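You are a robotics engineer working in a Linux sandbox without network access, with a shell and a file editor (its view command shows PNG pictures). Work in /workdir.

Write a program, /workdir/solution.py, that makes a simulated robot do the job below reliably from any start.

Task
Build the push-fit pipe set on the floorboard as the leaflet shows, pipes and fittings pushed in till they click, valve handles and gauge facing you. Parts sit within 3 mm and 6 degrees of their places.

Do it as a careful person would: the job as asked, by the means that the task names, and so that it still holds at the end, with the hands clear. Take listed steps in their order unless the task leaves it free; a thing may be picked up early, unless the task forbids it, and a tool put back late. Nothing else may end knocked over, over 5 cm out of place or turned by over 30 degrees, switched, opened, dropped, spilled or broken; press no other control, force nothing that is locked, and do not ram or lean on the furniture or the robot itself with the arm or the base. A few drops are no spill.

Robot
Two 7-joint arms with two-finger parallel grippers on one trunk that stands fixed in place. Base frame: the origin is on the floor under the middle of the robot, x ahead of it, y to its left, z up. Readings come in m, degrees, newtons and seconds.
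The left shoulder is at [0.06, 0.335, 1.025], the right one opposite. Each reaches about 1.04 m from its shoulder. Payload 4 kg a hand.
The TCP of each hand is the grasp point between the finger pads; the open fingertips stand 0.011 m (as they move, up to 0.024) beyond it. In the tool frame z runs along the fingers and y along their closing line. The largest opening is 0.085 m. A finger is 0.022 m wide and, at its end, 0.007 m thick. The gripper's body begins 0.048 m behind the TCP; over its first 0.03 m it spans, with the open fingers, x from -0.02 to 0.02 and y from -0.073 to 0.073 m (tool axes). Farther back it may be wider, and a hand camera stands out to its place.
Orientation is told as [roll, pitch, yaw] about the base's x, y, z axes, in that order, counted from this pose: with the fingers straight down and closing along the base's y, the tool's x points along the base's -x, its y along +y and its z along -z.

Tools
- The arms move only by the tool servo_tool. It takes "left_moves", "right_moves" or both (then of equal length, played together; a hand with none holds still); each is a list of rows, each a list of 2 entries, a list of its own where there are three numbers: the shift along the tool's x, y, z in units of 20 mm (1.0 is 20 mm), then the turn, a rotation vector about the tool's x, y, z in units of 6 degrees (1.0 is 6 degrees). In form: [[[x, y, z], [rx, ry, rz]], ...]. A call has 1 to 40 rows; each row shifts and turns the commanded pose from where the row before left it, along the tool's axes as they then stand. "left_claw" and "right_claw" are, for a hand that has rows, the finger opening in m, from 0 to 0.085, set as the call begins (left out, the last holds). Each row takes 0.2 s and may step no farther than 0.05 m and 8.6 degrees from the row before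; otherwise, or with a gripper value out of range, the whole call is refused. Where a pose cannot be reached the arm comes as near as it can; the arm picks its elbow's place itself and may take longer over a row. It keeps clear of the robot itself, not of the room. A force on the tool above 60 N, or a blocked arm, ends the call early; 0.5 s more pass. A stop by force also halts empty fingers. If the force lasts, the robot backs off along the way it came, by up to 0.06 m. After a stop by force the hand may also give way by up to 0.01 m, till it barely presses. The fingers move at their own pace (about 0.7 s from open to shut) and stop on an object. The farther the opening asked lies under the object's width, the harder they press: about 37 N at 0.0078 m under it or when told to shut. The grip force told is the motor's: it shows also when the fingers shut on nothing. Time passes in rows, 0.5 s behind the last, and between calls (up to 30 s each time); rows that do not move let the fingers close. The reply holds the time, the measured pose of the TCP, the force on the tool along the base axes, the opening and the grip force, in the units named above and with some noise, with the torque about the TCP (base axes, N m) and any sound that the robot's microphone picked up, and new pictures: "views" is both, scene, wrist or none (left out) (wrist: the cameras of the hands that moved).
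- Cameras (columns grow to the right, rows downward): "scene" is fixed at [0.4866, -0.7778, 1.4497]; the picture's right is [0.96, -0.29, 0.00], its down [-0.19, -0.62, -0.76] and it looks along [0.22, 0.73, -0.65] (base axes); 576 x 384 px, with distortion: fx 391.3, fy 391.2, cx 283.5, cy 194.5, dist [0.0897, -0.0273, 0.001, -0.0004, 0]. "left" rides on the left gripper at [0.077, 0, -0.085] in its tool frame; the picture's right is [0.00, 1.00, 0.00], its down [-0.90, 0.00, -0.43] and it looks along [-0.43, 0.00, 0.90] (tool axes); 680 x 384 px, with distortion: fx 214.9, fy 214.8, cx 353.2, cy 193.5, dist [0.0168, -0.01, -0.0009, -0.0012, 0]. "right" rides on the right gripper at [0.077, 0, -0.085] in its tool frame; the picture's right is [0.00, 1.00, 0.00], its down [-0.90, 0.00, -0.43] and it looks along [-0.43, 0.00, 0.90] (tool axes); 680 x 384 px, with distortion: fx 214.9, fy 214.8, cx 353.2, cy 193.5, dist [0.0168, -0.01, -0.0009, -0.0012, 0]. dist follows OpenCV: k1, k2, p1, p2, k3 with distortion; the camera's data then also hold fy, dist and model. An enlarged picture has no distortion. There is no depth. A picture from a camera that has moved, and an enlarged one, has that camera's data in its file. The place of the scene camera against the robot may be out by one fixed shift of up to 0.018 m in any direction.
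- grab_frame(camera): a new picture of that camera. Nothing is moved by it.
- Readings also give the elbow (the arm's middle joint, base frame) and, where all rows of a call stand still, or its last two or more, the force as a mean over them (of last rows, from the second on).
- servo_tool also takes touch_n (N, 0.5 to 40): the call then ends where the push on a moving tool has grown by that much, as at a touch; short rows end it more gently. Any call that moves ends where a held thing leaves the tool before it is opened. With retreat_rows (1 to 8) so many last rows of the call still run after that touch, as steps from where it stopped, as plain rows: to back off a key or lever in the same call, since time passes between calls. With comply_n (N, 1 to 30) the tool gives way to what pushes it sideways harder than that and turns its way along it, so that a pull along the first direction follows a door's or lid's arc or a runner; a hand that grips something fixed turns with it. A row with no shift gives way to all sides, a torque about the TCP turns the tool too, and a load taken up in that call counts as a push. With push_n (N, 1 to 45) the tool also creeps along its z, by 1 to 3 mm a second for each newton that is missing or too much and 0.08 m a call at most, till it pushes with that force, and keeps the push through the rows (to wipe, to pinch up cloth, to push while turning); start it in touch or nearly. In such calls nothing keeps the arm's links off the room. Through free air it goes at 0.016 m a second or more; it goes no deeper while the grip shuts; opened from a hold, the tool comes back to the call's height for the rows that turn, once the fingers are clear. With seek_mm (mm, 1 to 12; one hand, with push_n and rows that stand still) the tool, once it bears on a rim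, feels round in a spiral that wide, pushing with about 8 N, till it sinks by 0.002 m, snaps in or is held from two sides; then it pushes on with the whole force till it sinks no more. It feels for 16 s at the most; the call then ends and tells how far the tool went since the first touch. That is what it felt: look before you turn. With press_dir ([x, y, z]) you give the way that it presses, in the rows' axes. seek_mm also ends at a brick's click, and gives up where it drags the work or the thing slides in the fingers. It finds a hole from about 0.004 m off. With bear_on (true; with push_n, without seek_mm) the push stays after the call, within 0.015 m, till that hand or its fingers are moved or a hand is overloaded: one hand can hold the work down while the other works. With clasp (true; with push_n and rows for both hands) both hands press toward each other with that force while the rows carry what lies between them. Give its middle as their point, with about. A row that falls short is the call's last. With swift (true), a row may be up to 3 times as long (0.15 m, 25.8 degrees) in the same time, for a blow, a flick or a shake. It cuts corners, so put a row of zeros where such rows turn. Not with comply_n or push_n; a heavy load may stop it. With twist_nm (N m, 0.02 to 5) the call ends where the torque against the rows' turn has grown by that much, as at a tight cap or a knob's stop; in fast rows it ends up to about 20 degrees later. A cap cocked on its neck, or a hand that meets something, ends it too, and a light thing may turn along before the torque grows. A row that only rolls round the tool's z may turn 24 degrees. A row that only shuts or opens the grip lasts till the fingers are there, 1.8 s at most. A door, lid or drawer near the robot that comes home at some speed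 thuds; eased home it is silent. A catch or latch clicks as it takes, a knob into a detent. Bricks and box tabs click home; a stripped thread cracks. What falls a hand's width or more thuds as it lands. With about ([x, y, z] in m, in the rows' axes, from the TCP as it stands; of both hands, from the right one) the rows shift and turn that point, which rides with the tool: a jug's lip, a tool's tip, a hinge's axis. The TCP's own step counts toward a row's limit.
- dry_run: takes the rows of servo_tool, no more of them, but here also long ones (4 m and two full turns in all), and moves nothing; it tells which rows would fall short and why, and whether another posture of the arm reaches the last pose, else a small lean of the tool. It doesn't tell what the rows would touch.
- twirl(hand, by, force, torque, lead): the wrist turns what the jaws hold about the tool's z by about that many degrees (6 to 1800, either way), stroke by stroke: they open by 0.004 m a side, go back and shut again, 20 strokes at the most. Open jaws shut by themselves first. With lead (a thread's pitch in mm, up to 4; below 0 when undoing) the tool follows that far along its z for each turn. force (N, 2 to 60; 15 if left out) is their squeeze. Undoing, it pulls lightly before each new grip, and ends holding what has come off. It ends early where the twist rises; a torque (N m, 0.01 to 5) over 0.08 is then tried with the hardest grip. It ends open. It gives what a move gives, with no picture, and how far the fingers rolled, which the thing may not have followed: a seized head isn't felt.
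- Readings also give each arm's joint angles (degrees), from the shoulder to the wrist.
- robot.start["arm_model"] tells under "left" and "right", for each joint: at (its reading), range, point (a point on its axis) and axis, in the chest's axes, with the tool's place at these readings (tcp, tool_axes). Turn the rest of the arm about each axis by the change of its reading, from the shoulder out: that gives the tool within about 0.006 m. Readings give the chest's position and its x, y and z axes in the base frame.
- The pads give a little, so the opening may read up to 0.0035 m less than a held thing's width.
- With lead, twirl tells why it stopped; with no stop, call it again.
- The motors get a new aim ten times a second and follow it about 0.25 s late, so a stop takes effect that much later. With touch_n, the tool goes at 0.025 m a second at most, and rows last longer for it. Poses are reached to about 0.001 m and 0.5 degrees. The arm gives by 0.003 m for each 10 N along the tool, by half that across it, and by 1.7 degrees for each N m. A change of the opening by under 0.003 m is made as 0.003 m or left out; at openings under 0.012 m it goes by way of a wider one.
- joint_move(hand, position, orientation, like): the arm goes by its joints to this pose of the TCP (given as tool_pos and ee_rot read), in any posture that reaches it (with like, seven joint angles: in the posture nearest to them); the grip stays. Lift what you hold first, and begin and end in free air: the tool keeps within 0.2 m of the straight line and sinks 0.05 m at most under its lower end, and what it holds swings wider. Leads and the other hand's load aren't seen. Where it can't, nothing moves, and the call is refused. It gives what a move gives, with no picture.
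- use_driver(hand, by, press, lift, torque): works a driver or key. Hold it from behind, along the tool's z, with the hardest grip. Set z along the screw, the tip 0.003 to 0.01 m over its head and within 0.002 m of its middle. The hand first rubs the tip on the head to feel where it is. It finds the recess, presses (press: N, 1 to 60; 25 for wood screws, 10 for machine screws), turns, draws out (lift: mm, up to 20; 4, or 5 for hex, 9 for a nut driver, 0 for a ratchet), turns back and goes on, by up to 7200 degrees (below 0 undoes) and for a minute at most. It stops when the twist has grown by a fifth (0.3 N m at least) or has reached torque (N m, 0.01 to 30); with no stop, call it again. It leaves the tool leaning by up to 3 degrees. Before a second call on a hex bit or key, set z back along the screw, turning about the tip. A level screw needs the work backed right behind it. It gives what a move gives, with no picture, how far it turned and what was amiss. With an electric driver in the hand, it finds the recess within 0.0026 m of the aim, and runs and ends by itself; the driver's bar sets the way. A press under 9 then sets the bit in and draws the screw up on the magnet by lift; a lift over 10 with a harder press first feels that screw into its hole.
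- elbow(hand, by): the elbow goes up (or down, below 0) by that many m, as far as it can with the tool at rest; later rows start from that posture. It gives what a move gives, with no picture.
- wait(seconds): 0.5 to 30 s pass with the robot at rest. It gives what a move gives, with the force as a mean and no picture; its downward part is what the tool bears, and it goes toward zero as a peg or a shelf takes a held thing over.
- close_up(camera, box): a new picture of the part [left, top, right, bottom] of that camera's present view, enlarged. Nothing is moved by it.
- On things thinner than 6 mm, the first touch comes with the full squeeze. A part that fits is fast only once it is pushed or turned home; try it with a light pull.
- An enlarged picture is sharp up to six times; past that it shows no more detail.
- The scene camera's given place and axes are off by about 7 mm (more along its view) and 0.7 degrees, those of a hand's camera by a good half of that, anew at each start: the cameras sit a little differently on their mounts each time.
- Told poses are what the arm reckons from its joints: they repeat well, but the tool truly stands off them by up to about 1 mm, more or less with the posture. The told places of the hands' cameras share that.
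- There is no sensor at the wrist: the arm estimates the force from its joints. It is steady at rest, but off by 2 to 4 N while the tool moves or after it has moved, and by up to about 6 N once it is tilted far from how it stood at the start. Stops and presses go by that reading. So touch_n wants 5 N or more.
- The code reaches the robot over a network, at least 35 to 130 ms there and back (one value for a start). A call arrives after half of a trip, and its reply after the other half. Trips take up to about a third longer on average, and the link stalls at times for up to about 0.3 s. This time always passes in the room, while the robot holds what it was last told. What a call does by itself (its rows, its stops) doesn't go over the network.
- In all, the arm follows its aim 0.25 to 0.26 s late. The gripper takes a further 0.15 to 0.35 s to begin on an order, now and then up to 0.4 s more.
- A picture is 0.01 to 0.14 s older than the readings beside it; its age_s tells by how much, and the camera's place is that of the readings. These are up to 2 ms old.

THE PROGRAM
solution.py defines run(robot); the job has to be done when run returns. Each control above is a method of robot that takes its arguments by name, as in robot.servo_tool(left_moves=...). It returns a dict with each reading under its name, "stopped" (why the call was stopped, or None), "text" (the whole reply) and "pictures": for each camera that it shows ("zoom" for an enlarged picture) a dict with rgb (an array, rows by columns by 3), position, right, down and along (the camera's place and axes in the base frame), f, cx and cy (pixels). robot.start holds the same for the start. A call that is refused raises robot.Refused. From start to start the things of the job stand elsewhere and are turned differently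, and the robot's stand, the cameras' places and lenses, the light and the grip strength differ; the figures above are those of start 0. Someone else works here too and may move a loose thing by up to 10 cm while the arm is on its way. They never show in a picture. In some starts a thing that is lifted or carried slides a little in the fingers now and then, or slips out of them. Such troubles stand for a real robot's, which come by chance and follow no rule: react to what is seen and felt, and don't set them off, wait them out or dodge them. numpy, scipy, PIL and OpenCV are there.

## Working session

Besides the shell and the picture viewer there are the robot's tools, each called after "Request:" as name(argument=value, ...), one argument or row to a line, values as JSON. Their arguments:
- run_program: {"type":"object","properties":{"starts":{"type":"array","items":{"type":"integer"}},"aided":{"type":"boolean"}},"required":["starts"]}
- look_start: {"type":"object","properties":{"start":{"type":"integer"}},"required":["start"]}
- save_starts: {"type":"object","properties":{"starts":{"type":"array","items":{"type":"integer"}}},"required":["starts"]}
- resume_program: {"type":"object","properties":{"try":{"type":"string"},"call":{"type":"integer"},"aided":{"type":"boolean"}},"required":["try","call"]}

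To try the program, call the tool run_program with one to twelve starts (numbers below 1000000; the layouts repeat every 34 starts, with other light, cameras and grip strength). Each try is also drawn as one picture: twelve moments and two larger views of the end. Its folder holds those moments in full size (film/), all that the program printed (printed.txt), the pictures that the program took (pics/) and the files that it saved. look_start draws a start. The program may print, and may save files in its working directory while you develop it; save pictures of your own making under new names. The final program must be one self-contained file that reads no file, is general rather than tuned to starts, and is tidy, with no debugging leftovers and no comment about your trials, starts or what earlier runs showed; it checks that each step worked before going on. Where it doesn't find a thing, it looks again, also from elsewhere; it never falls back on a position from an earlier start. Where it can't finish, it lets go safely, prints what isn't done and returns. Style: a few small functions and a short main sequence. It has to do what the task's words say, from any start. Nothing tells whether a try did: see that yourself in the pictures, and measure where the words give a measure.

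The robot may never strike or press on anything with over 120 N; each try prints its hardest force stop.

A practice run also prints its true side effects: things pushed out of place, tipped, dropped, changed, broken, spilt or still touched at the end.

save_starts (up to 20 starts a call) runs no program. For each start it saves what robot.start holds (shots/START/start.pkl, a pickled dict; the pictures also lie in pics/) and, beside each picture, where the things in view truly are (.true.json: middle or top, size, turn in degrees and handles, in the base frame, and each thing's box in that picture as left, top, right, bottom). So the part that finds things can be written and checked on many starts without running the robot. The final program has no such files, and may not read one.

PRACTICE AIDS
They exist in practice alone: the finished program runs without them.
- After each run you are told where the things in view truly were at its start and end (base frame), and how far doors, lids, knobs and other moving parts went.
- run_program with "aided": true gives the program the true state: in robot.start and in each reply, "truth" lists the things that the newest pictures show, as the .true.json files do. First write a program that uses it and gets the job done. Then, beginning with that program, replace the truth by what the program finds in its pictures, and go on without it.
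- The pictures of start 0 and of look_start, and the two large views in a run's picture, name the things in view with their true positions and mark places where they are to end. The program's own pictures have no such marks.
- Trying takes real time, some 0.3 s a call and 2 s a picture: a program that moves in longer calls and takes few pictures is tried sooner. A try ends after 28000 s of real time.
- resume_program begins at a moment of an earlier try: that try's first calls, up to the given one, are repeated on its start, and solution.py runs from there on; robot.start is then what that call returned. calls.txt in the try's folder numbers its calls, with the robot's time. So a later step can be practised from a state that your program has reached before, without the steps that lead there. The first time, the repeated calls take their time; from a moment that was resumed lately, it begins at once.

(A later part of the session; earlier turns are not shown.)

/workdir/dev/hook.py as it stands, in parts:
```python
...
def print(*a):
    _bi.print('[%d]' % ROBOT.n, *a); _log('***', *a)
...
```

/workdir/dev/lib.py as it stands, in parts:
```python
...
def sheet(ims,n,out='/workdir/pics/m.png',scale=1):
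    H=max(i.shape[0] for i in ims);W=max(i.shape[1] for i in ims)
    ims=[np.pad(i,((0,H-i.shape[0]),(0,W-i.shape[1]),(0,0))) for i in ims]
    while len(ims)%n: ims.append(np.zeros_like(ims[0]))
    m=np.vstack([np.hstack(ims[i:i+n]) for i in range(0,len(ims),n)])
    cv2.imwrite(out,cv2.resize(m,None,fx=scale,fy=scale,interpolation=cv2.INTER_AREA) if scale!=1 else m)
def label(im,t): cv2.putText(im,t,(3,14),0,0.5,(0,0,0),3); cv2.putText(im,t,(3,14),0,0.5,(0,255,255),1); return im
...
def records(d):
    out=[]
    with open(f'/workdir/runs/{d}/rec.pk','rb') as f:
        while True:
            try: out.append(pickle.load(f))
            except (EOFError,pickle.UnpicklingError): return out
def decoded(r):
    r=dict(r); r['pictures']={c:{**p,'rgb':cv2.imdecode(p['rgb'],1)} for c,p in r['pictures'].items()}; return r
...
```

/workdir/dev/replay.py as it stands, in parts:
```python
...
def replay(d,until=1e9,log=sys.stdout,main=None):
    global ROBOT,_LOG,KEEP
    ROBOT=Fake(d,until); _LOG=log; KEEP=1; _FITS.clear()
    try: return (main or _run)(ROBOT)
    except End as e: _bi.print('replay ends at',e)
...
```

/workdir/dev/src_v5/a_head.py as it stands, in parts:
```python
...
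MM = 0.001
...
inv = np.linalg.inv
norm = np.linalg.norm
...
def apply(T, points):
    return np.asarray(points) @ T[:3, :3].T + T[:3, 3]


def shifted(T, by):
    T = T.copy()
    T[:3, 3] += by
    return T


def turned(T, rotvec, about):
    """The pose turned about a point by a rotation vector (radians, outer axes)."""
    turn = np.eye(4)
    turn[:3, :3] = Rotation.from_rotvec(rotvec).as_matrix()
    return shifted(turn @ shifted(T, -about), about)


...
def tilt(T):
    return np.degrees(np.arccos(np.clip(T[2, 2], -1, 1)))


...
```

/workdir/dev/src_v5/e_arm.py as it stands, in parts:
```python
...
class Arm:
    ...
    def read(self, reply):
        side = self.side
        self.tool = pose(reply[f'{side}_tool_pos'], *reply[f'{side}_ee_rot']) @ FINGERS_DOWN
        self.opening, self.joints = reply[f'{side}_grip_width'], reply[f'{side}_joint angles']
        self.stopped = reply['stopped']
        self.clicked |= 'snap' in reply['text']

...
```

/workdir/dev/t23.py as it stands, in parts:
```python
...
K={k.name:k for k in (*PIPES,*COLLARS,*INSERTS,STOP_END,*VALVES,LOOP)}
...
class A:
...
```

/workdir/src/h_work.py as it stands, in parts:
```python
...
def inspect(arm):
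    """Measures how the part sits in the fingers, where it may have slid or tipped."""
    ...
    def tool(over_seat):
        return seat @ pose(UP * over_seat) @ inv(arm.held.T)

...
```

```bash
cd /workdir && cut -c1-150 runs/040_start106/log.txt
```

```text
   9 mount 1.00 d[-1.6  3.5  2.1] r[0.2 0.  0. ]
  14 mount 0.99 d[-1.5 -6.8 11.7] r[-0.2  0.4  0.3]
  42    examine  0.83 gauge loop seed [ 825. -330.  799.] at [ 824. -330.  800.] tilt 0 TRUE off [-1.  1. -1.] tilt 0 yaw -90 (8s)
  42 gauge loop at [ 824. -330.  800.] score 0.83 tilt 0: right direct cost 0.4 l35 y-0 r-0
  44    pick     0.84 d[0.1 0.2 0.2] r[0.  0.  0.2]
  46    feel short 1.1  F[-0.2  0.   0.8] 
  47    fingers 42.8
  51    follow   0.87 d[0.3 0.  1.4] r[ 0.1  0.2 -0. ]
  52    aim      0.74 d[-0.3 -1.1  0.7] r[-0.  -0.   0.1]
  54    follow   0.86 d[0.  0.  0.3] r[-0.1 -0.  -0. ]
  56    feel short 9.7 touch F[ 0.8  0.1 -0.1] foot[664.9 -30.7 911.4]
  60    press clicks 0 F[ 1.9 -1.5 -1. ] foot[668.7 -31.4 893. ] 
  60 *** the right hand did not get the gauge loop in
  63    follow   0.49 d[-0.4  0.1  1.7] r[-0.1  3.4  0.1]
  63    follow   0.43 d[-7.8  0.  -0.4] r[ -0.  -11.6  -0.1]
  63    follow   0.26 d[-0.7  0.1  0.3] r[2.8 1.9 0.1]
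  63    follow   0.28 d[-1.9 -0.   2.2] r[-4.4  3.7 -0.3]
  63    follow   0.54 d[-1.1  0.1  1.3] r[ -0.1 -11.6   0. ]
  63    follow   0.54 d[-1.4 -0.   0.2] r[  0.1 -11.5   0.1]
  63    follow   0.58 d[-2.   0.  -0.1] r[ -0.1 -11.6   0.1]
  63    follow   0.49 d[-0.4  0.1  1.7] r[-0.1  3.4  0.1]
  63    follow   0.53 d[-1.1 -0.   0.4] r[0.1 3.5 0.1]
  63    follow   0.56 d[-1.7 -0.   1.6] r[0.1 3.4 0.2]
  63    follow   0.23 d[-2.7 -0.   2.5] r[-4.2  0.1 -1.1]
  63    follow   0.33 d[-3.5 -0.  -0.1] r[-0.1 12.4  0.3]
  63    follow   0.31 d[-4.4  0.  -1.2] r[-0.4 12.2  0.4]
  63    follow   0.27 d[-5.4  0.   6.4] r[-6.8 -3.2  1.2]
  63    follow   0.28 d[ 9.7 -0.1 -1.9] r[-5.4  7.4  0.5]
  63    follow   0.22 d[ 1.2  0.1 -1.5] r[ 0.8  3.4 -0.9]
  64    aim      0.73 d[-0.5 -1.   0.9] r[-0.  -0.   0.1]
  66    follow   0.59 d[-0.2 -0.   0.6] r[-0.   0.8 -0.1]
  68    feel short 1.0  F[ 0.9 -0.6 -2.2] foot[653.2 -30.4 901.1]
  69    feel short 0.9  F[ 1.1 -1.  -1.5] foot[652.7 -29.7 893.8]
  69 *** the right hand did not get the gauge loop in
  72    follow   0.61 d[-0.1  0.  -0. ] r[-0.   0.1 -0.1]
  73    aim      0.71 d[-0.1 -1.1  1.2] r[-0.  -0.   0.1]
  75    follow   0.60 d[-0.  -0.1  0.3] r[-0. -0.  0.]
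  77    feel short 16.2 touch F[ 0.5 -0.6  1.2] foot[705.1 -28.7 918.4]
  80 *** the gauge loop slipped out of the fingers
  81    fingers 56.4
  82 *** the right hand does not reach [ 0.75 -0.03  1.05]
  91    examine  0.00 gauge loop seed [775.  26. 744.] at [756.  63. 706.] tilt 6 TRUE off [-151.   89.  -46.] tilt 91 yaw -94 (9s)
  96    examine  0.08 gauge loop seed [ 779. -134.  758.] at [ 735. -149.  733.] tilt 90 TRUE off [-172. -123.  -19.] tilt 91 yaw -94 (9s)
 100    examine  0.00 gauge loop seed [759. -38. 835.] at [755. -95. 814.] tilt 4 TRUE off [-152.  -69.   62.] tilt 91 yaw -94 (10s)
 104    examine  0.00 gauge loop seed [ 791. -198.  751.] at [ 754. -162.  764.] tilt 3 TRUE off [-153. -136.   12.] tilt 91 yaw -94 (8s)
 109    examine  0.00 gauge loop seed [763.  90. 744.] at [758.  76. 749.] tilt 7 TRUE off [-149.  102.   -3.] tilt 91 yaw -94 (8s)
 130    examine  0.00 gauge loop seed [771. -66. 772.] at [795. -85. 777.] tilt 9 TRUE off [-112.  -59.   25.] tilt 91 yaw -94 (8s)
 135    examine  0.00 gauge loop seed [771.   2. 772.] at [757.  50. 755.] tilt 4 TRUE off [-150.   76.    3.] tilt 91 yaw -94 (7s)
 140    examine  0.00 gauge loop seed [503. -65. 772.] at [ 499. -137.  725.] tilt 4 TRUE off [-408. -111.  -27.] tilt 91 yaw -94 (7s)
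 144    examine  0.06 gauge loop seed [ 779. -166.  758.] at [ 733. -139.  743.] tilt 86 TRUE off [-174. -113.   -9.] tilt 91 yaw -94 (7s)
 149    examine  0.06 gauge loop seed [697. 587. 793.] at [660. 621. 776.] tilt 31 TRUE off [-247.  647.   24.] tilt 91 yaw -94 (7s)
 170    examine  0.00 gauge loop seed [ 775. -102.  765.] at [ 799. -112.  754.] tilt 8 TRUE off [-108.  -86.    2.] tilt 91 yaw -94 (8s)
 175    examine  0.00 gauge loop seed [767.  74. 772.] at [757.  73. 753.] tilt 9 TRUE off [-150.   99.    1.] tilt 91 yaw -94 (8s)
 180    examine  0.00 gauge loop seed [771.  -2. 765.] at [757.  47. 744.] tilt 2 TRUE off [-150.   73.   -8.] tilt 91 yaw -94 (9s)
 184    examine  0.00 gauge loop seed [ 779. -186.  821.] at [ 756. -139.  823.] tilt 3 TRUE off [-151. -113.   71.] tilt 91 yaw -94 (9s)
 189    examine  0.00 gauge loop seed [667.  63. 751.] at [679.  84. 745.] tilt 5 TRUE off [-228.  110.   -7.] tilt 91 yaw -94 (8s)
 210    examine  0.00 gauge loop seed [ 775. -134.  772.] at [ 796. -105.  773.] tilt 13 TRUE off [-111.  -79.   21.] tilt 91 yaw -94 (8s)
 214    examine  0.00 gauge loop seed [779. -50. 751.] at [799. -89. 757.] tilt 7 TRUE off [-108.  -63.    5.] tilt 91 yaw -94 (8s)
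 219    examine  0.00 gauge loop seed [771.  66. 751.] at [757.  78. 746.] tilt 6 TRUE off [-150.  104.   -6.] tilt 91 yaw -94 (7s)
 224    examine  0.00 gauge loop seed [ 495. -129.  779.] at [ 499. -135.  739.] tilt 4 TRUE off [-408. -109.  -13.] tilt 91 yaw -94 (8s)
 229    examine  0.02 gauge loop seed [496. 287. 800.] at [507. 264. 773.] tilt 6 TRUE off [-400.  290.   21.] tilt 91 yaw -94 (7s)
 229 *** cpu 215 s
```

```bash
cd /workdir && python - <<'EOF'
exec(open('/workdir/dev/lib.py').read())
R=records('040_start106')
for i in range(50,82):
    t=[(t['centre'],t.get('tilt'),t['yaw']) for t in R[i][2].get('truth') or [] if 'loop' in t['name']]
    print(i,R[i][0],R[i][2].get('right_tool_pos'),R[i][2].get('right_ee_rot'),R[i][2].get('right_grip_width'),t,str(R[i][2].get('stopped'))[:70])
ims=[]
for i in (54,63,66,75):
    ims.append(label(decoded(R[i][2])['pictures']['zoom']['rgb'][:384,:680,::-1].copy(),str(i)))
sheet(ims,2,scale=0.9)
EOF
```

```text
50 servo_tool [0.6549, -0.0286, 1.0376] [-0.4, 35.0, 179.6] 0.0428 [([0.66, -0.029, 1.0], 0, -90.0)] None
51 close_up None None None [([0.66, -0.029, 1.0], 0, -90.0)] None
52 close_up None None None [([0.66, -0.029, 1.001], 0, -90.0)] None
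53 servo_tool [0.6597, -0.0306, 1.0331] [-0.5, 35.5, -180.0] 0.0428 [([0.665, -0.031, 0.996], 0, -90.0)] None
54 close_up None None None [([0.665, -0.031, 0.996], 0, -90.0)] None
55 servo_tool [0.6595, -0.0309, 1.0206] [-0.3, 35.0, -179.9] 0.0428 [([0.665, -0.031, 0.983], 0, -90.0)] None
56 servo_tool [0.6594, -0.0309, 1.0021] [-0.4, 35.4, 180.0] 0.0428 [([0.665, -0.031, 0.965], 0, -90.0)] stopped in row 6 (right hand): the force on the tool changed by as muc
57 servo_tool [0.6622, -0.0304, 1.0009] [-1.2, 37.7, 179.5] 0.0428 [([0.666, -0.031, 0.965], 2, -90.0)] None
58 servo_tool [0.6618, -0.0302, 0.9939] [-1.5, 37.4, 179.2] 0.0424 [([0.666, -0.031, 0.965], 2, -90.0)] None
59 servo_tool [0.6641, -0.0299, 0.9889] [-1.1, 40.0, 179.6] 0.0424 [([0.667, -0.031, 0.965], 2, -90.0)] None
60 servo_tool [0.6597, -0.0312, 0.9834] [-0.1, 37.6, -179.8] 0.0424 [([0.661, -0.032, 0.959], 5, -90.0)] None
61 servo_tool [0.6602, -0.0314, 1.0339] [-0.1, 37.6, -179.8] 0.0424 [([0.662, -0.032, 1.01], 5, -90.0)] None
62 servo_tool [0.6544, -0.0291, 1.0369] [-0.2, 35.2, -179.8] 0.0424 [([0.655, -0.03, 1.013], 7, -90.0)] None
63 close_up None None None [([0.655, -0.03, 1.013], 7, -90.0)] None
64 close_up None None None [([0.655, -0.03, 1.013], 7, -90.0)] None
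65 servo_tool [0.6477, -0.0311, 1.0301] [-0.5, 38.8, 179.6] 0.0424 [([0.649, -0.032, 1.006], 4, -90.0)] None
66 close_up None None None [([0.649, -0.032, 1.006], 4, -90.0)] None
67 servo_tool [0.6473, -0.0306, 1.0187] [-0.7, 39.3, 179.5] 0.0424 [([0.649, -0.032, 0.994], 3, -90.0)] None
68 servo_tool [0.6481, -0.0309, 0.9891] [-0.8, 39.7, 179.5] 0.0424 [([0.65, -0.032, 0.965], 3, -90.0)] None
69 servo_tool [0.6476, -0.0303, 0.9818] [-0.9, 39.7, 179.4] 0.0424 [([0.65, -0.031, 0.957], 3, -90.0)] None
70 servo_tool [0.6469, -0.03, 1.0315] [-0.3, 39.8, -179.7] 0.0424 [([0.649, -0.031, 1.007], 3, -90.0)] None
71 servo_tool [0.6556, -0.0295, 1.0338] [-0.9, 39.2, 179.1] 0.0424 [([0.658, -0.03, 1.01], 3, -91.0)] None
72 close_up None None None [([0.658, -0.03, 1.01], 3, -91.0)] None
73 close_up None None None [([0.658, -0.03, 1.009], 3, -91.0)] None
74 servo_tool [0.6997, -0.0307, 1.0292] [-0.4, 39.8, 179.9] 0.0424 [([0.702, -0.032, 1.005], 3, -90.0)] None
75 close_up None None None [([0.702, -0.032, 1.005], 3, -90.0)] None
76 servo_tool [0.7007, -0.0308, 1.0188] [-0.4, 39.8, 179.9] 0.0424 [([0.703, -0.032, 0.995], 3, -90.0)] None
77 servo_tool [0.7001, -0.0297, 1.0061] [-1.2, 39.8, 179.5] 0.0424 [([0.702, -0.03, 0.982], 4, -90.0)] stopped in row 6 (right hand): the force on the tool changed by as muc
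78 servo_tool [0.7052, -0.0303, 1.0048] [-0.8, 40.8, 179.9] 0.0424 [([0.705, -0.031, 0.981], 7, -90.0)] None
79 servo_tool [0.715, -0.0299, 0.9944] [-1.1, 41.8, 179.2] 0.0435 [([0.711, -0.031, 0.979], 14, -90.0)] None
80 servo_tool [0.7475, -0.0297, 0.9664] [-1.5, 41.0, 179.0] 0.0344 [([0.737, -0.031, 0.961], 47, -90.0)] None
81 servo_tool [0.7488, -0.0298, 0.9666] [-1.6, 41.0, 178.9] 0.0564 [([0.908, -0.026, 0.753], 89, -94.0)] None
```

View /workdir/pics/m.png

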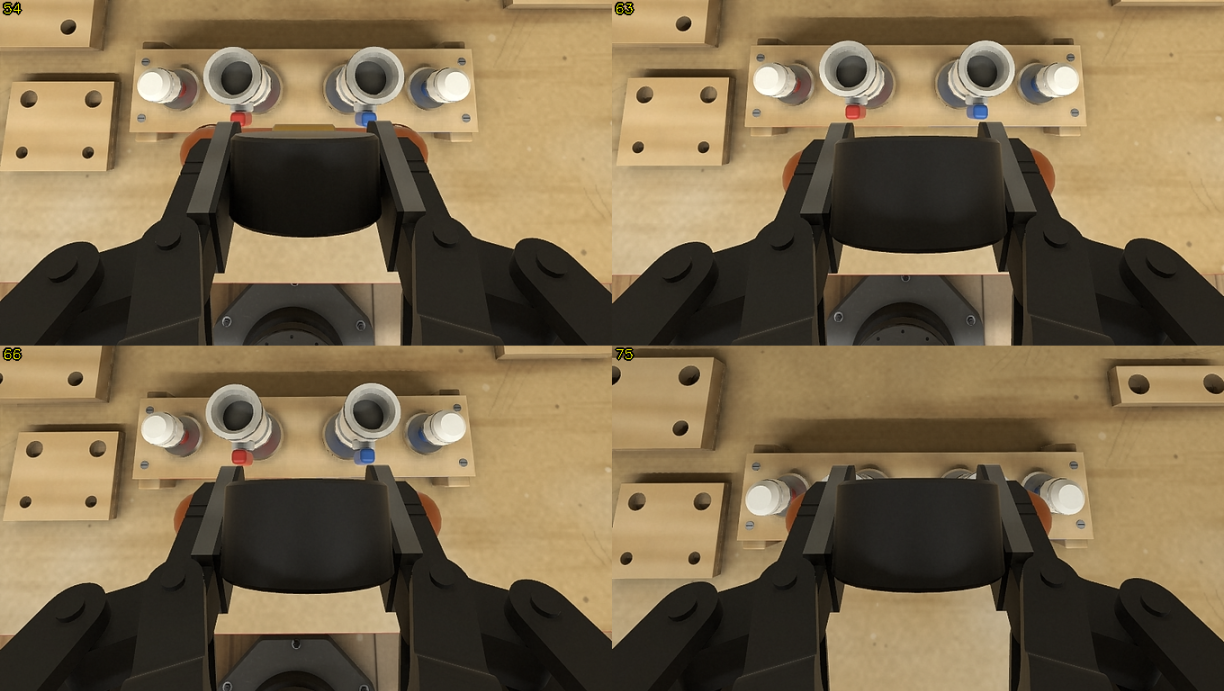

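```bash
cd /workdir && cat dev/mk_insp.py; echo ------; cat dev/t24.py
```

```text
"""collects the looks at held parts and at mouths from recorded runs: mk_insp.py out.pk runs..."""
exec(open('/workdir/dev/replay.py').read())
from multiprocessing import Pool
NAMES={'thin collar': 'thin pipe collar', 'wide collar': 'wide pipe collar', 'thin insert': 'thin pipe insert', 'wide insert': 'wide pipe insert', 'stop end': 'push-fit stop end','red valve': 'red service valve', 'blue valve': 'blue service valve', 'gauge loop': 'copper test loop'}
_plain=_run
exec(open('/workdir/dev/drop2.py').read()); _drop=_run
def one(d):
    global inspect, aim
    cv2.setNumThreads(1); out=[]; i0,a0=inspect,aim
    def vw():
        v=_FITS[-1][3]; return (dict(rgb=cv2.imencode('.png',v.rgb)[1],f=v.f,cx=v.centre[0],cy=v.centre[1]),v.camera,v.screens,v.wood)
    def ins(arm):
        kind,T=arm.held.kind,arm.part; n=ROBOT.n
        try: i0(arm)
        finally:
            if ROBOT.n>n:
                c=[t for t in ROBOT.last.get('truth') or [] if t['name']==NAMES.get(kind.name,kind.name)]
                t=min(c,key=lambda t:norm(t['centre']-T[:3,3])) if c else None
                out.append(dict(who='inspect',d=d,n=ROBOT.n,name=kind.name,view=vw(),T=T,tool=arm.tool,res=_FITS[-1][6][1],score=_FITS[-1][6][0],truth=t)); _FITS.clear()
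    def am(bench,arm,step,seat):
        n=ROBOT.n
        try: return a0(bench,arm,step,seat)
        finally:
            if ROBOT.n>n: out.append(dict(who='aim',d=d,n=ROBOT.n,step=len(bench.built),view=vw(),T=bench.board,tool=arm.tool,res=_FITS[-1][6][1],score=_FITS[-1][6][0]))
    inspect,aim=ins,am
    try: replay(d,log=open('/dev/null','w'),main=_drop if 'forced drops' in open(f'/workdir/runs/{d}/solution.py').read() else _plain)
    except Exception as e: _bi.print(d,repr(e))
    return out
if __name__=='__main__':
    with Pool(2,maxtasksperchild=1) as p: R=p.map(one,sys.argv[2:],1)
    E=[e for r in R for e in r]; pickle.dump(E,open(sys.argv[1],'wb')); _bi.print(len(E))
------
"""inspect from disturbed priors: t24.py cases.pk [filter]"""
exec(open('/workdir/dev/t23.py').read().split("def one")[0])
ref={}
for e in E:
    e['ref']=e['res']
E=[e for e in E if not (e['d']=='031_start68' and e['n']>100) and not (e['d']=='031_start71' and e['n'] in (122,125))][::int(__import__('os').environ.get('STEP',1))]
def one(e):
    cv2.setNumThreads(1); k=K[e['name']]; rnd=np.random.default_rng(e['n']+len(e['d'])); out=[]
    for big in (0,1):
        T=e['res']; tip,up,dx=rnd.uniform((-9,-2,-3),(9,8,3)) if big else rnd.uniform((-3,-1,-1),(3,3,1))
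        T0=shifted(turned(T,e['tool'][:3,1]*np.radians(tip),apply(T,k.model.pivot)),np.array([dx,0,up])*MM)
        a=A(e,T0); t0=time.process_time(); inspect(a); dt=time.process_time()-t0; D=inv(T)@a.tool@a.held.T
        out.append((k.name.split()[-1],big,norm(D[:2,3])*1000,D[2,3]*1000,tilt(D),a.held.score,e['score'],dt,e['d'],e['n'],tip,up,dx))
    return out
if __name__=='__main__':
    with Pool(2) as p: R=sum(p.map(one,E,1),[])
    for name in dict.fromkeys(r[0] for r in R):
        for big in (0,1):
            S=np.array([r[2:8] for r in R if r[0]==name and r[1]==big])
            print('%-7s big %d n %3d foot>1.2mm %2d >2.5 %2d  median foot %.2f tilt %.1f  tilt>3 %2d  dz>2 %2d  score lost>0.1 %2d time %.1f'%(name,big,len(S),(S[:,0]>1.2).sum(),(S[:,0]>2.5).sum(),np.median(S[:,0]),np.median(S[:,2]),(S[:,2]>3).sum(),(abs(S[:,1])>2).sum(),(S[:,4]-S[:,3]>0.1).sum(),S[:,5].mean()))
    pickle.dump(R,open('/tmp/t24.pk','wb'))
```

```bash
cd /workdir && cat dev/t23.py; cat > /tmp/mk40.py <<'EOF'
exec(open('/workdir/dev/replay.py').read())
print=__import__('builtins').print
EOF
cat dev/replay.py
```

```text
"""inspect on collected cases: t23.py cases.pk [filter]"""
exec(open('/workdir/dev/lib.py').read())
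from multiprocessing import Pool
K={k.name:k for k in (*PIPES,*COLLARS,*INSERTS,STOP_END,*VALVES,LOOP)}
def mk(v): return View({**v[0],'rgb':cv2.imdecode(v[0]['rgb'],1)},*v[1:])
E=[e for f in sys.argv[1].split(',') for e in ld(f) if e['who']=='inspect' and (len(sys.argv)<3 or any(a in e['name']+' %s:%d'%(e['d'],e['n']) for a in sys.argv[2].split(',')))]
class A:
    def __init__(s,e,T): s.tool,s.v=e['tool'],mk(e['view']); s.held=Thing(K[e['name']],inv(s.tool)@T,1); s.part=T
    def look(s,*a): return s.v
    def balk(s,*a): pass
def one(e):
    cv2.setNumThreads(1); k=K[e['name']]; a=A(e,e['T']); inspect(a); T=a.tool@a.held.T
    D=inv(e['T'])@T; r=np.degrees(Rotation.from_matrix(D[:3,:3]).as_rotvec()); D0=inv(e['T'])@e['res']; r0=np.degrees(Rotation.from_matrix(D0[:3,:3]).as_rotvec())
    t=e['truth']; err=(apply(T,k.middle+([-0.007,0,0] if k in VALVES else 0))-t['centre'])*1000 if t else np.zeros(3)
    txt='%s %d %-14s l%.0f score %.2f (%.2f) foot %s r %s (old %s %s) tilt %.1f true %s err %s'%(e['d'],e['n'],k.name,stance(a.tool)[0],a.held.score,e['score'],np.round(D[:3,3]*1000,1),np.round(r,1),np.round(D0[:3,3]*1000,1),np.round(r0,1),tilt(T),t and t['tilt'],np.round(err,1))
    return txt,label(draw({'rgb':a.v.rgb},a.v,k.model,T)[:,148:532].copy(),'%s %d %.2f'%(e['d'],e['n'],a.held.score)),r,err,a.held.score,D[:3,3]*1000,r0,D0[:3,3]*1000
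if __name__=='__main__':
    with Pool(2) as p: R=p.map(one,E,1)
    B=[r for r in R if len(R)<9 or np.abs(r[2]).max()>1.2 or np.abs(r[3]).max()>2 or r[4]<0.5 or np.abs(r[6]).max()>1.2]
    for r in B: print(r[0])
    print(len(R),'rms turn',np.std([r[2] for r in R],0),'old',np.std([r[6] for r in R],0),'foot',np.std([r[5] for r in R],0),'old',np.std([r[7] for r in R],0),'err',np.std([r[3] for r in R],0),'score %.2f'%np.mean([r[4] for r in R]))
    if B: sheet([r[1] for r in B[:12]],4,scale=0.9)
"""replay(d): runs the present program on the replies recorded in runs/d"""
exec(open('/workdir/dev/lib.py').read())
exec(compile(open('/workdir/dev/hook.py').read(),'hook','exec'))
class End(BaseException): pass
class Fake:
    Refused=ValueError
    def __init__(s,d,until=1e9): s.recs=records(d); s.start=s.last=decoded(s.recs[0][2]); s.n=0; s.until=until
    def __getattr__(s,name):
        def call(**k):
            if s.n+1>=min(len(s.recs),s.until+1) or s.recs[s.n+1][0]!=name: raise End(f'{s.n+1} {name}')
            s.n+=1; s.last=decoded(s.recs[s.n][2]); return s.last
        return call
def replay(d,until=1e9,log=sys.stdout,main=None):
    global ROBOT,_LOG,KEEP
    ROBOT=Fake(d,until); _LOG=log; KEEP=1; _FITS.clear()
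    try: return (main or _run)(ROBOT)
    except End as e: _bi.print('replay ends at',e)
def overlay(f):
    n,who,rep,view,model,T0,m=f; pic=rep['pictures']['zoom']
    return label(draw(pic,view,model,m.T),'%d %s %.2f %s'%(n,who,m.score,_d(T0,m.T)))
def truth_of(start):
    return json.load(open(f'/workdir/shots/{start%34}/pics/000_scene.true.json'))['things']
KINDS={'thin red pipe':PIPES[0],'wide red pipe':PIPES[1],'wide blue pipe':PIPES[2],'thin blue pipe':PIPES[3],'thin pipe collar':COLLARS[0],'wide pipe collar':COLLARS[1],
 'thin pipe insert':INSERTS[0],'wide pipe insert':INSERTS[1],'push-fit stop end':STOP_END,'red service valve':VALVES[0],'blue service valve':VALVES[1],'copper test loop':LOOP}
def true_things(start):
    out=[]
    for t in truth_of(start):
        k=KINDS[t['name']]
        if k is LOOP: continue
        T=pose([*t['centre'][:2],0.74+k.raised],yaw=t['yaw']+90 if k.faces else 0)
        out.append(Thing(k,T@pose((0.007,0,0)) if k.faces else T,0.9))
    return out+[Thing(LOOP,pose((0.825,-0.33,0.746)),0.9)]
def true_bench(start):
    class R: start=ld(f'/workdir/shots/0/start.pkl')
    b=Bench.__new__(Bench); b.arms=[Arm(R,s) for s in ('left','right')]; b.steps=leaflet(); b.built=[]; b.upset=set(); b.board=pose((0.705,-0.03,0.798)); b.loose=true_things(start)
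    b.racks=[r for kinds in (PIPES, INSERTS, (LOOP,)) for r in b.racks_of(kinds)]; return b
def looks(d):
    """(n, side, picture, tool, opening, truth, box) of each close-up"""
    last=None
    for n,(name,k,r) in enumerate(records(d)):
        if name=='close_up':
            s=k['camera']
            if s!='scene': yield n,s,decoded(r)['pictures']['zoom'],pose(last[s+'_tool_pos'],*last[s+'_ee_rot'])@FINGERS_DOWN,last[s+'_grip_width'],r.get('truth'),k['box']
        elif 'left_tool_pos' in r: last=r
def print(*a,**k):
    if globals().get('_LOG') is not None and 'ROBOT' in globals() and sys._getframe(1).f_code.co_filename.startswith('/workdir/src'): _log('***',*a)
    else: _bi.print(*a,**k)
```

```bash
cd /workdir && cat > dev/t28.py <<'EOF'
"""inspect where the part has slid up or far down: t28.py cases.pk"""
exec(open('/workdir/dev/t23.py').read().split("def one")[0])
E=[e for e in E if e['score']>0.65 and e['name'].split()[-1] in ('pipe','end','valve','loop')]
E=[e for i,e in enumerate(E) if 'loop' in e['name'] or i%7==0]
def one(e):
    cv2.setNumThreads(1); k=K[e['name']]; rnd=np.random.default_rng(e['n']+len(e['d'])); out=[]
    for big in (-1,0,1):
        T=e['res']; tip,up,dx=rnd.uniform((-7,6*big-1,-2),(7,15*big+1,2)) if big>=0 else rnd.uniform((-7,-14,-2),(7,-6,2))
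        T0=shifted(turned(T,e['tool'][:3,1]*np.radians(tip),apply(T,k.model.pivot)),np.array([dx,0,up])*MM)
        a=A(e,T0); t0=time.process_time(); inspect(a); dt=time.process_time()-t0; D=inv(T)@a.tool@a.held.T
        out.append((k.name.split()[-1],big,norm(D[:2,3])*1000,D[2,3]*1000,tilt(D),a.held.score,e['score'],dt,e['d'],e['n'],tip,up,dx))
    return out
if __name__=='__main__':
    with Pool(2) as p: R=sum(p.map(one,E,1),[])
    for name in dict.fromkeys(r[0] for r in R):
        for big in (-1,0,1):
            S=np.array([r[2:8] for r in R if r[0]==name and r[1]==big])
            print('%-7s %-9s n %3d foot>1.2mm %2d >2.5 %2d  tilt>3 %2d  dz>3 %2d  score lost>0.1 %2d min score %.2f time %.1f'%(name,{-1:'slid up',0:'little',1:'slid down'}[big],len(S),(S[:,0]>1.2).sum(),(S[:,0]>2.5).sum(),(S[:,2]>3).sum(),(abs(S[:,1])>3).sum(),(S[:,4]-S[:,3]>0.1).sum(),S[:,3].min(),S[:,5].mean()))
EOF
export OMP_NUM_THREADS=1 OPENBLAS_NUM_THREADS=1; time timeout 560 python dev/t28.py dev/insp031.pk
```

```text
pipe    slid up   n   9 foot>1.2mm  5 >2.5  2  tilt>3  1  dz>3  7  score lost>0.1  7 min score 0.40 time 6.0
pipe    little    n   9 foot>1.2mm  0 >2.5  0  tilt>3  0  dz>3  0  score lost>0.1  1 min score 0.68 time 0.5
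pipe    slid down n   9 foot>1.2mm  1 >2.5  1  tilt>3  1  dz>3  1  score lost>0.1  3 min score 0.60 time 2.5
end     slid up   n   7 foot>1.2mm  3 >2.5  2  tilt>3  4  dz>3  5  score lost>0.1  5 min score 0.46 time 3.7
end     little    n   7 foot>1.2mm  0 >2.5  0  tilt>3  0  dz>3  0  score lost>0.1  0 min score 0.76 time 0.5
end     slid down n   7 foot>1.2mm  0 >2.5  0  tilt>3  1  dz>3  1  score lost>0.1  2 min score 0.58 time 1.9
valve   slid up   n   7 foot>1.2mm  0 >2.5  0  tilt>3  0  dz>3  2  score lost>0.1  2 min score 0.42 time 6.3
valve   little    n   7 foot>1.2mm  0 >2.5  0  tilt>3  0  dz>3  0  score lost>0.1  0 min score 0.72 time 1.2
valve   slid down n   7 foot>1.2mm  0 >2.5  0  tilt>3  0  dz>3  0  score lost>0.1  0 min score 0.71 time 1.3
loop    slid up   n  16 foot>1.2mm  9 >2.5  4  tilt>3  1  dz>3 14  score lost>0.1 11 min score 0.49 time 2.2
loop    little    n  16 foot>1.2mm  6 >2.5  1  tilt>3  1  dz>3  1  score lost>0.1  1 min score 0.66 time 2.2
loop    slid down n  16 foot>1.2mm 10 >2.5  3  tilt>3  0  dz>3  8  score lost>0.1  9 min score 0.56 time 4.4
real	2m44.911s
user	5m26.957s
sys	0m0.294s
```

```bash
cd /workdir && ls && ls dev src && wc -l src/*.py && cat src/h_work.py
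```

```text
dev
pics
runs
shots
solution.py
src
start0
dev:
arm0.py
ba1.pkl
ba1.py
base.py
drop1.py
drop2.py
drop3.py
drop4.py
drop5.py
drops.pk
drops.py
e1.py
e10.py
e2.py
e3.py
e4.py
e5.py
e6.py
e7.py
e8.py
e9.py
e9h.py
ex024.pk
ex073.pk
falls.pk
falls.py
fing1.py
fits021.pk
h1.py
hook.py
hook_v1.py
insp031.pk
insp034.pk
insp105.pk
inspbig.pk
lib.py
m1.py
miss1.py
mk_drops.py
mk_ex.py
mk_fits.py
mk_insp.py
models0.py
mont.py
mounts.pkl
off1.py
pipes.pk
prof.py
refine.py
refine2.py
replay.py
resume.py
s1.py
src_v1
src_v2a
src_v3
src_v3b
src_v4_lowroute
src_v4a
src_v5
sub.py
t1.py
t10.py
t11.py
t12.py
t13.py
t14.py
t15.py
t16.py
t17.py
t18.py
t19.py
t2.py
t20.py
t21.py
t22.py
t23.py
t24.py
t25.py
t26.py
t27.py
t28.py
t3.py
t4.py
t5.py
t6.py
t7.py
t8.py
t9.py
valves.pk
yaw1.py

src:
a_head.py
b_models.py
c_parts.py
d_vision.py
d_wfind.py
e_arm.py
f_bench.py
g_plan.py
h_work.py
   81 src/a_head.py
  189 src/b_models.py
  140 src/c_parts.py
  235 src/d_vision.py
  128 src/d_wfind.py
  140 src/e_arm.py
  201 src/f_bench.py
  162 src/g_plan.py
  249 src/h_work.py
 1525 total


# ---------------------------------------------------------------- handling a part

def headroom(kind, T, tool):
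    """How far the hand must rise for its fingertips to be well over the part at the pose T."""
    return (apply(T, kind.model.skin)[:, 2].max() + 0.015
            - apply(tool, hand_points(kind.width))[:, 2].min())


def measure(arm, kind, model, T):
    """The match of a part that should be at the pose T, right under the hand."""
    view = arm.look(apply(T, model.pivot), 0.12 if kind is LOOP else 0.075)
    guesses, give = [shifted(T, UP * up * MM) for up in (0, -4, 4, 8, 12)], at_rest(kind, 3)
    return wiggle([view], model, locate(view, model, guesses, 0.005, give), give, T)


def pick(bench, kind, plan):
    """Takes a last look at the part, closes the fingers on it and lifts it."""
    _, arm, T, grasp, _ = plan
    above = UP * headroom(kind, T, T @ grasp)
    bench.travel(arm, shifted(T @ grasp, above), claw=gape(kind, plan))
    score, T = measure(arm, kind, kind.model.but(low=kind.sunk * (tilt(T) < 30)), T)
    if score < 0.45:
        arm.balk(plan.T @ grasp, f'does not see the {kind.name} where it was')
    arm.move(shifted(T @ grasp, above))
    if arm.feel(T @ grasp) > (0.004 if plan.aim == 'fit' else 0.007):
        arm.balk(T @ grasp, f'met something on its way to the {kind.name}')
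    arm.set_fingers(0)
    if not -0.007 < arm.opening - kind.width < 0.004:
        arm.set_fingers(max(gape(kind, plan), arm.opening + 0.004))
        arm.balk(T @ grasp, f'missed the {kind.name}')
    bench.forget(Thing(kind, T, score))
    held = inv(arm.tool) @ T
    arm.held = Thing(kind, shifted(held, apply(held, kind.model.pivot) * (0, -1, 0)), score)
    out = T[:3, 2] if tilt(T) < 35 else UP
    arm.move(shifted(arm.tool, out * (kind.sunk + 0.01)), step=0.007)


def sweep(bench, thing, plan):
    """Pushes a part that the fingers cannot get round out into the open."""
    _, arm, T, grasp, _ = plan
    above = UP * headroom(thing.kind, thing.T, T @ grasp)
    bench.travel(arm, shifted(T @ grasp, above), claw=0)
    bench.forget(thing)
    arm.parted = apply(T, (SWEEP, 0, 0))
    if arm.feel(T @ grasp) > 0.006:
        arm.balk(T @ grasp, f'met something on its way behind the {thing.kind.name}')
    arm.feel(shifted(arm.tool, SWEEP * T[:3, 0]))
    arm.move(shifted(arm.tool, above - 0.005 * T[:3, 0]), step=0.02)


def inspect(arm):
    """Measures how the part sits in the fingers, where it may have slid or tipped."""
    def tipped(T, degrees):
        return turned(T, arm.tool[:3, 1] * np.radians(degrees), apply(T, model.pivot))

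    def follow(near):
        match = Match(0, near)
        for _ in range(2):
            guesses = [tipped(match.T, degrees) for degrees in range(-12, 13)]
            guesses += [shifted(match.T, UP * up * MM) for up in (-3, -6, -9, -12, 3)]
            match = locate(view, model, [near] + guesses, 0.006, give)
        return wiggle([view], model, match, give, near)

    kind = arm.held.kind
    model, give = kind.model, (3, 0.3, 2, *kind.play)
    view = arm.look(apply(arm.part, model.pivot), 0.1 if kind is LOOP else 0.025 + kind.width)
    match = follow(arm.part)
    if match.score < 0.55:
        other = best_of(follow(shifted(tipped(arm.part, degrees), -UP * sag))
                        for degrees in range(-32, 33, 16) for sag in np.arange(0, 0.03, 0.01)
                        if sag < kind.height / 2)
        match = follow(other.T) if other.score > match.score + 0.2 else match
    if match.score < 0.35:
        arm.balk(arm.tool, f'does not see the {kind.name} clearly in its fingers')
    arm.held = Thing(kind, inv(arm.tool) @ match.T, match.score)


def let_go(arm, kind, T):
    """Opens the fingers and draws the hand up, clear of the part at the pose T."""
    arm.set_fingers(kind.gape - 0.003)
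    arm.rise(headroom(kind, T, arm.tool))


def set_down(bench, arm):
    """Puts the held part on the bench, as nearly upright as the hand can bring it."""
    kind, T = arm.held.kind, resting_place(bench, arm)
    bench.travel(arm, shifted(T, UP * 0.025) @ inv(arm.held.T))
    with tolerated():
        inspect(arm)
    arm.move(shifted(T, UP * 0.012) @ inv(arm.held.T))
    arm.feel(shifted(T, UP * -0.004) @ inv(arm.held.T))
    let_go(arm, kind, T)


# ---------------------------------------------------------------- fitting a part

def aim(bench, arm, step, seat):
    """The seat's pose, set right by a look at the mouth that the part is to enter."""
    wide = step.kind is LOOP or step.host is BOARD
    view = arm.look(apply(seat, UP * step.depth), 0.1 if wide else 0.06)
    score, T = locate(view, step.host, [bench.board], 0.004, (3, 3, 0.3, 0.01, 0.01, 0.05))
    if score < 0.4:
        arm.balk(arm.tool, f'does not see the place for the {step.kind.name} clearly')
    return T @ inv(bench.board) @ seat


def square_up(arm, seat):
    """Turns a valve that rests on its pipe to face front, since the click will lock it."""
    for _ in range(3):
        inspect(arm)
        askew = turn_between(arm.part, seat)[2]
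        if abs(askew) < np.radians(1.5):
            return
        arm.move(turned(arm.tool, UP * askew, seat[:3, 3]))


def enter(arm, step, seat):
    """Brings the held part over the mouth, down into it and home."""
    def tool(over_seat):
        return seat @ pose(UP * over_seat) @ inv(arm.held.T)

    def height():
        return arm.part[2, 3] - seat[2, 3]

    def check():
        if not -0.008 < height() < caught:
            arm.balk(arm.tool, f'did not get the {kind.name} in')

    kind, caught = step.kind, min(step.depth - 0.006, 0.028)
    arm.move(tool(step.depth + 0.015))
    inspect(arm)
    arm.move(tool(step.depth + 0.004), step=0.006)
    short = arm.feel(tool(kind.drop - 0.003 * kind.clicks))
    if kind.clicks and height() > caught:
        arm.bear_down(8, seek_mm=5)
    elif kind.clicks and short < 0.0017 and not arm.clicked:
        arm.feel(tool(-0.012))
    check()
    if kind in VALVES and not arm.clicked:
        square_up(arm, seat)
    if kind.clicks:
        arm.press(26, 32, 40)
        check()
    elif height() > kind.drop + 0.003:
        arm.press(8)


def press_on(bench, arm, kind, T):
    """Pushes a part that stands too high with the tips of the half-shut fingers."""
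    opening, tool = 0.55 * kind.width, leaning((0, 0, 0), 30)
    corner = apply(tool, (-0.008, 0, fingertip(opening)))
    tool = shifted(tool, apply(T, UP * kind.height) - corner)
    bench.travel(arm, shifted(tool, UP * 0.015), claw=opening)
    arm.feel(shifted(tool, UP * -0.008))
    arm.press(*((26, 32, 40) if kind.clicks else (10,)))
    arm.move(shifted(arm.tool, UP * 0.035), claw=kind.gape)


def settle(bench, arm, step, seat):
    """Makes sure that the part, now let go, is home."""
    kind = step.kind
    model = kind.model.but(covers=step.host.solids_at(inv(step.seat)))
    for slack in (0.003, 0.004, 0.005):
        score, T = measure(arm, kind, model, seat)
        if arm.clicked or (score > 0.45 and not kind.clicks and T[2, 3] < seat[2, 3] + slack):
            return
        if score > 0.45:
            press_on(bench, arm, kind, T)
        else:
            arm.move(shifted(arm.tool, (-0.01, 0, 0.015)))
    raise Trouble(f'the {kind.name} is not home')


def place(bench, arm, step):
    """Fits the held part in its seat and lets go of it."""
    seat = seating(bench, arm, step, inv(arm.held.T)).T
    bench.travel(arm, seat @ pose((-0.045, 0, step.depth + 0.02)) @ inv(arm.held.T))
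    inspect(arm)
    seat, arm.clicked = aim(bench, arm, step, seat), False
    try:
        enter(arm, step, seat)
    except Trouble as trouble:
        if arm.held and not arm.clicked:
            raise
        print(trouble)
    let_go(arm, step.kind, seat)
    settle(bench, arm, step, seat)
    bench.built.append(Thing(step.kind, bench.board @ step.seat, 1))
    arm.parted = None


# ---------------------------------------------------------------- the job

def build(bench, step):
    """Does one step of the leaflet, and tries again where something goes wrong."""
    tries, misses = 0, 0
    for arm in bench.arms:
        arm.balked = []
    for attempt in range(15):
        arm = next((arm for arm in bench.arms if arm.held), None)
        if attempt:
            bench.upset.add(step.kind)
        with tolerated():
            if not arm:
                thing = next(bench.search(step.kind, apply(bench.board, step.seat[:3, 3])), None)
                if not thing:
                    break
                plan = plan_for(bench, step, thing, reluctance=25 - 10 * misses)
                if plan.aim == 'sweep':
                    misses = min(misses, 1) - 1
                    sweep(bench, thing, plan)
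                    continue
                arm, tries, misses = plan.arm, 3 * (plan.aim == 'fit'), misses + 1
                pick(bench, step.kind, plan)
                misses = 0
            elif arm.wound_up:
                bench.park(arm)
            tries -= 1
            if tries >= 0:
                place(bench, arm, step)
                return
            set_down(bench, arm)
    raise Trouble(f'the {step.kind.name} could not be fitted')


def withdraw(bench):
    """Puts down what a hand still holds and takes both hands away from the work."""
    for arm in bench.arms:
        with tolerated():
            if arm.held:
                set_down(bench, arm)
        with tolerated():
            bench.park(arm)


def run(robot):
    arms, steps, bench = [Arm(robot, side) for side in ('left', 'right')], leaflet(), None
    with tolerated():
        for arm in arms:
            arm.wake()
        bench = Bench(arms, steps)
        for step in steps:
            build(bench, step)
    if bench:
        withdraw(bench)
    missing = [step.kind.name for step in steps[len(bench.built) if bench else 0:]]
    print('not fitted: ' + ', '.join(missing) if missing else 'the pipe set is built')
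```

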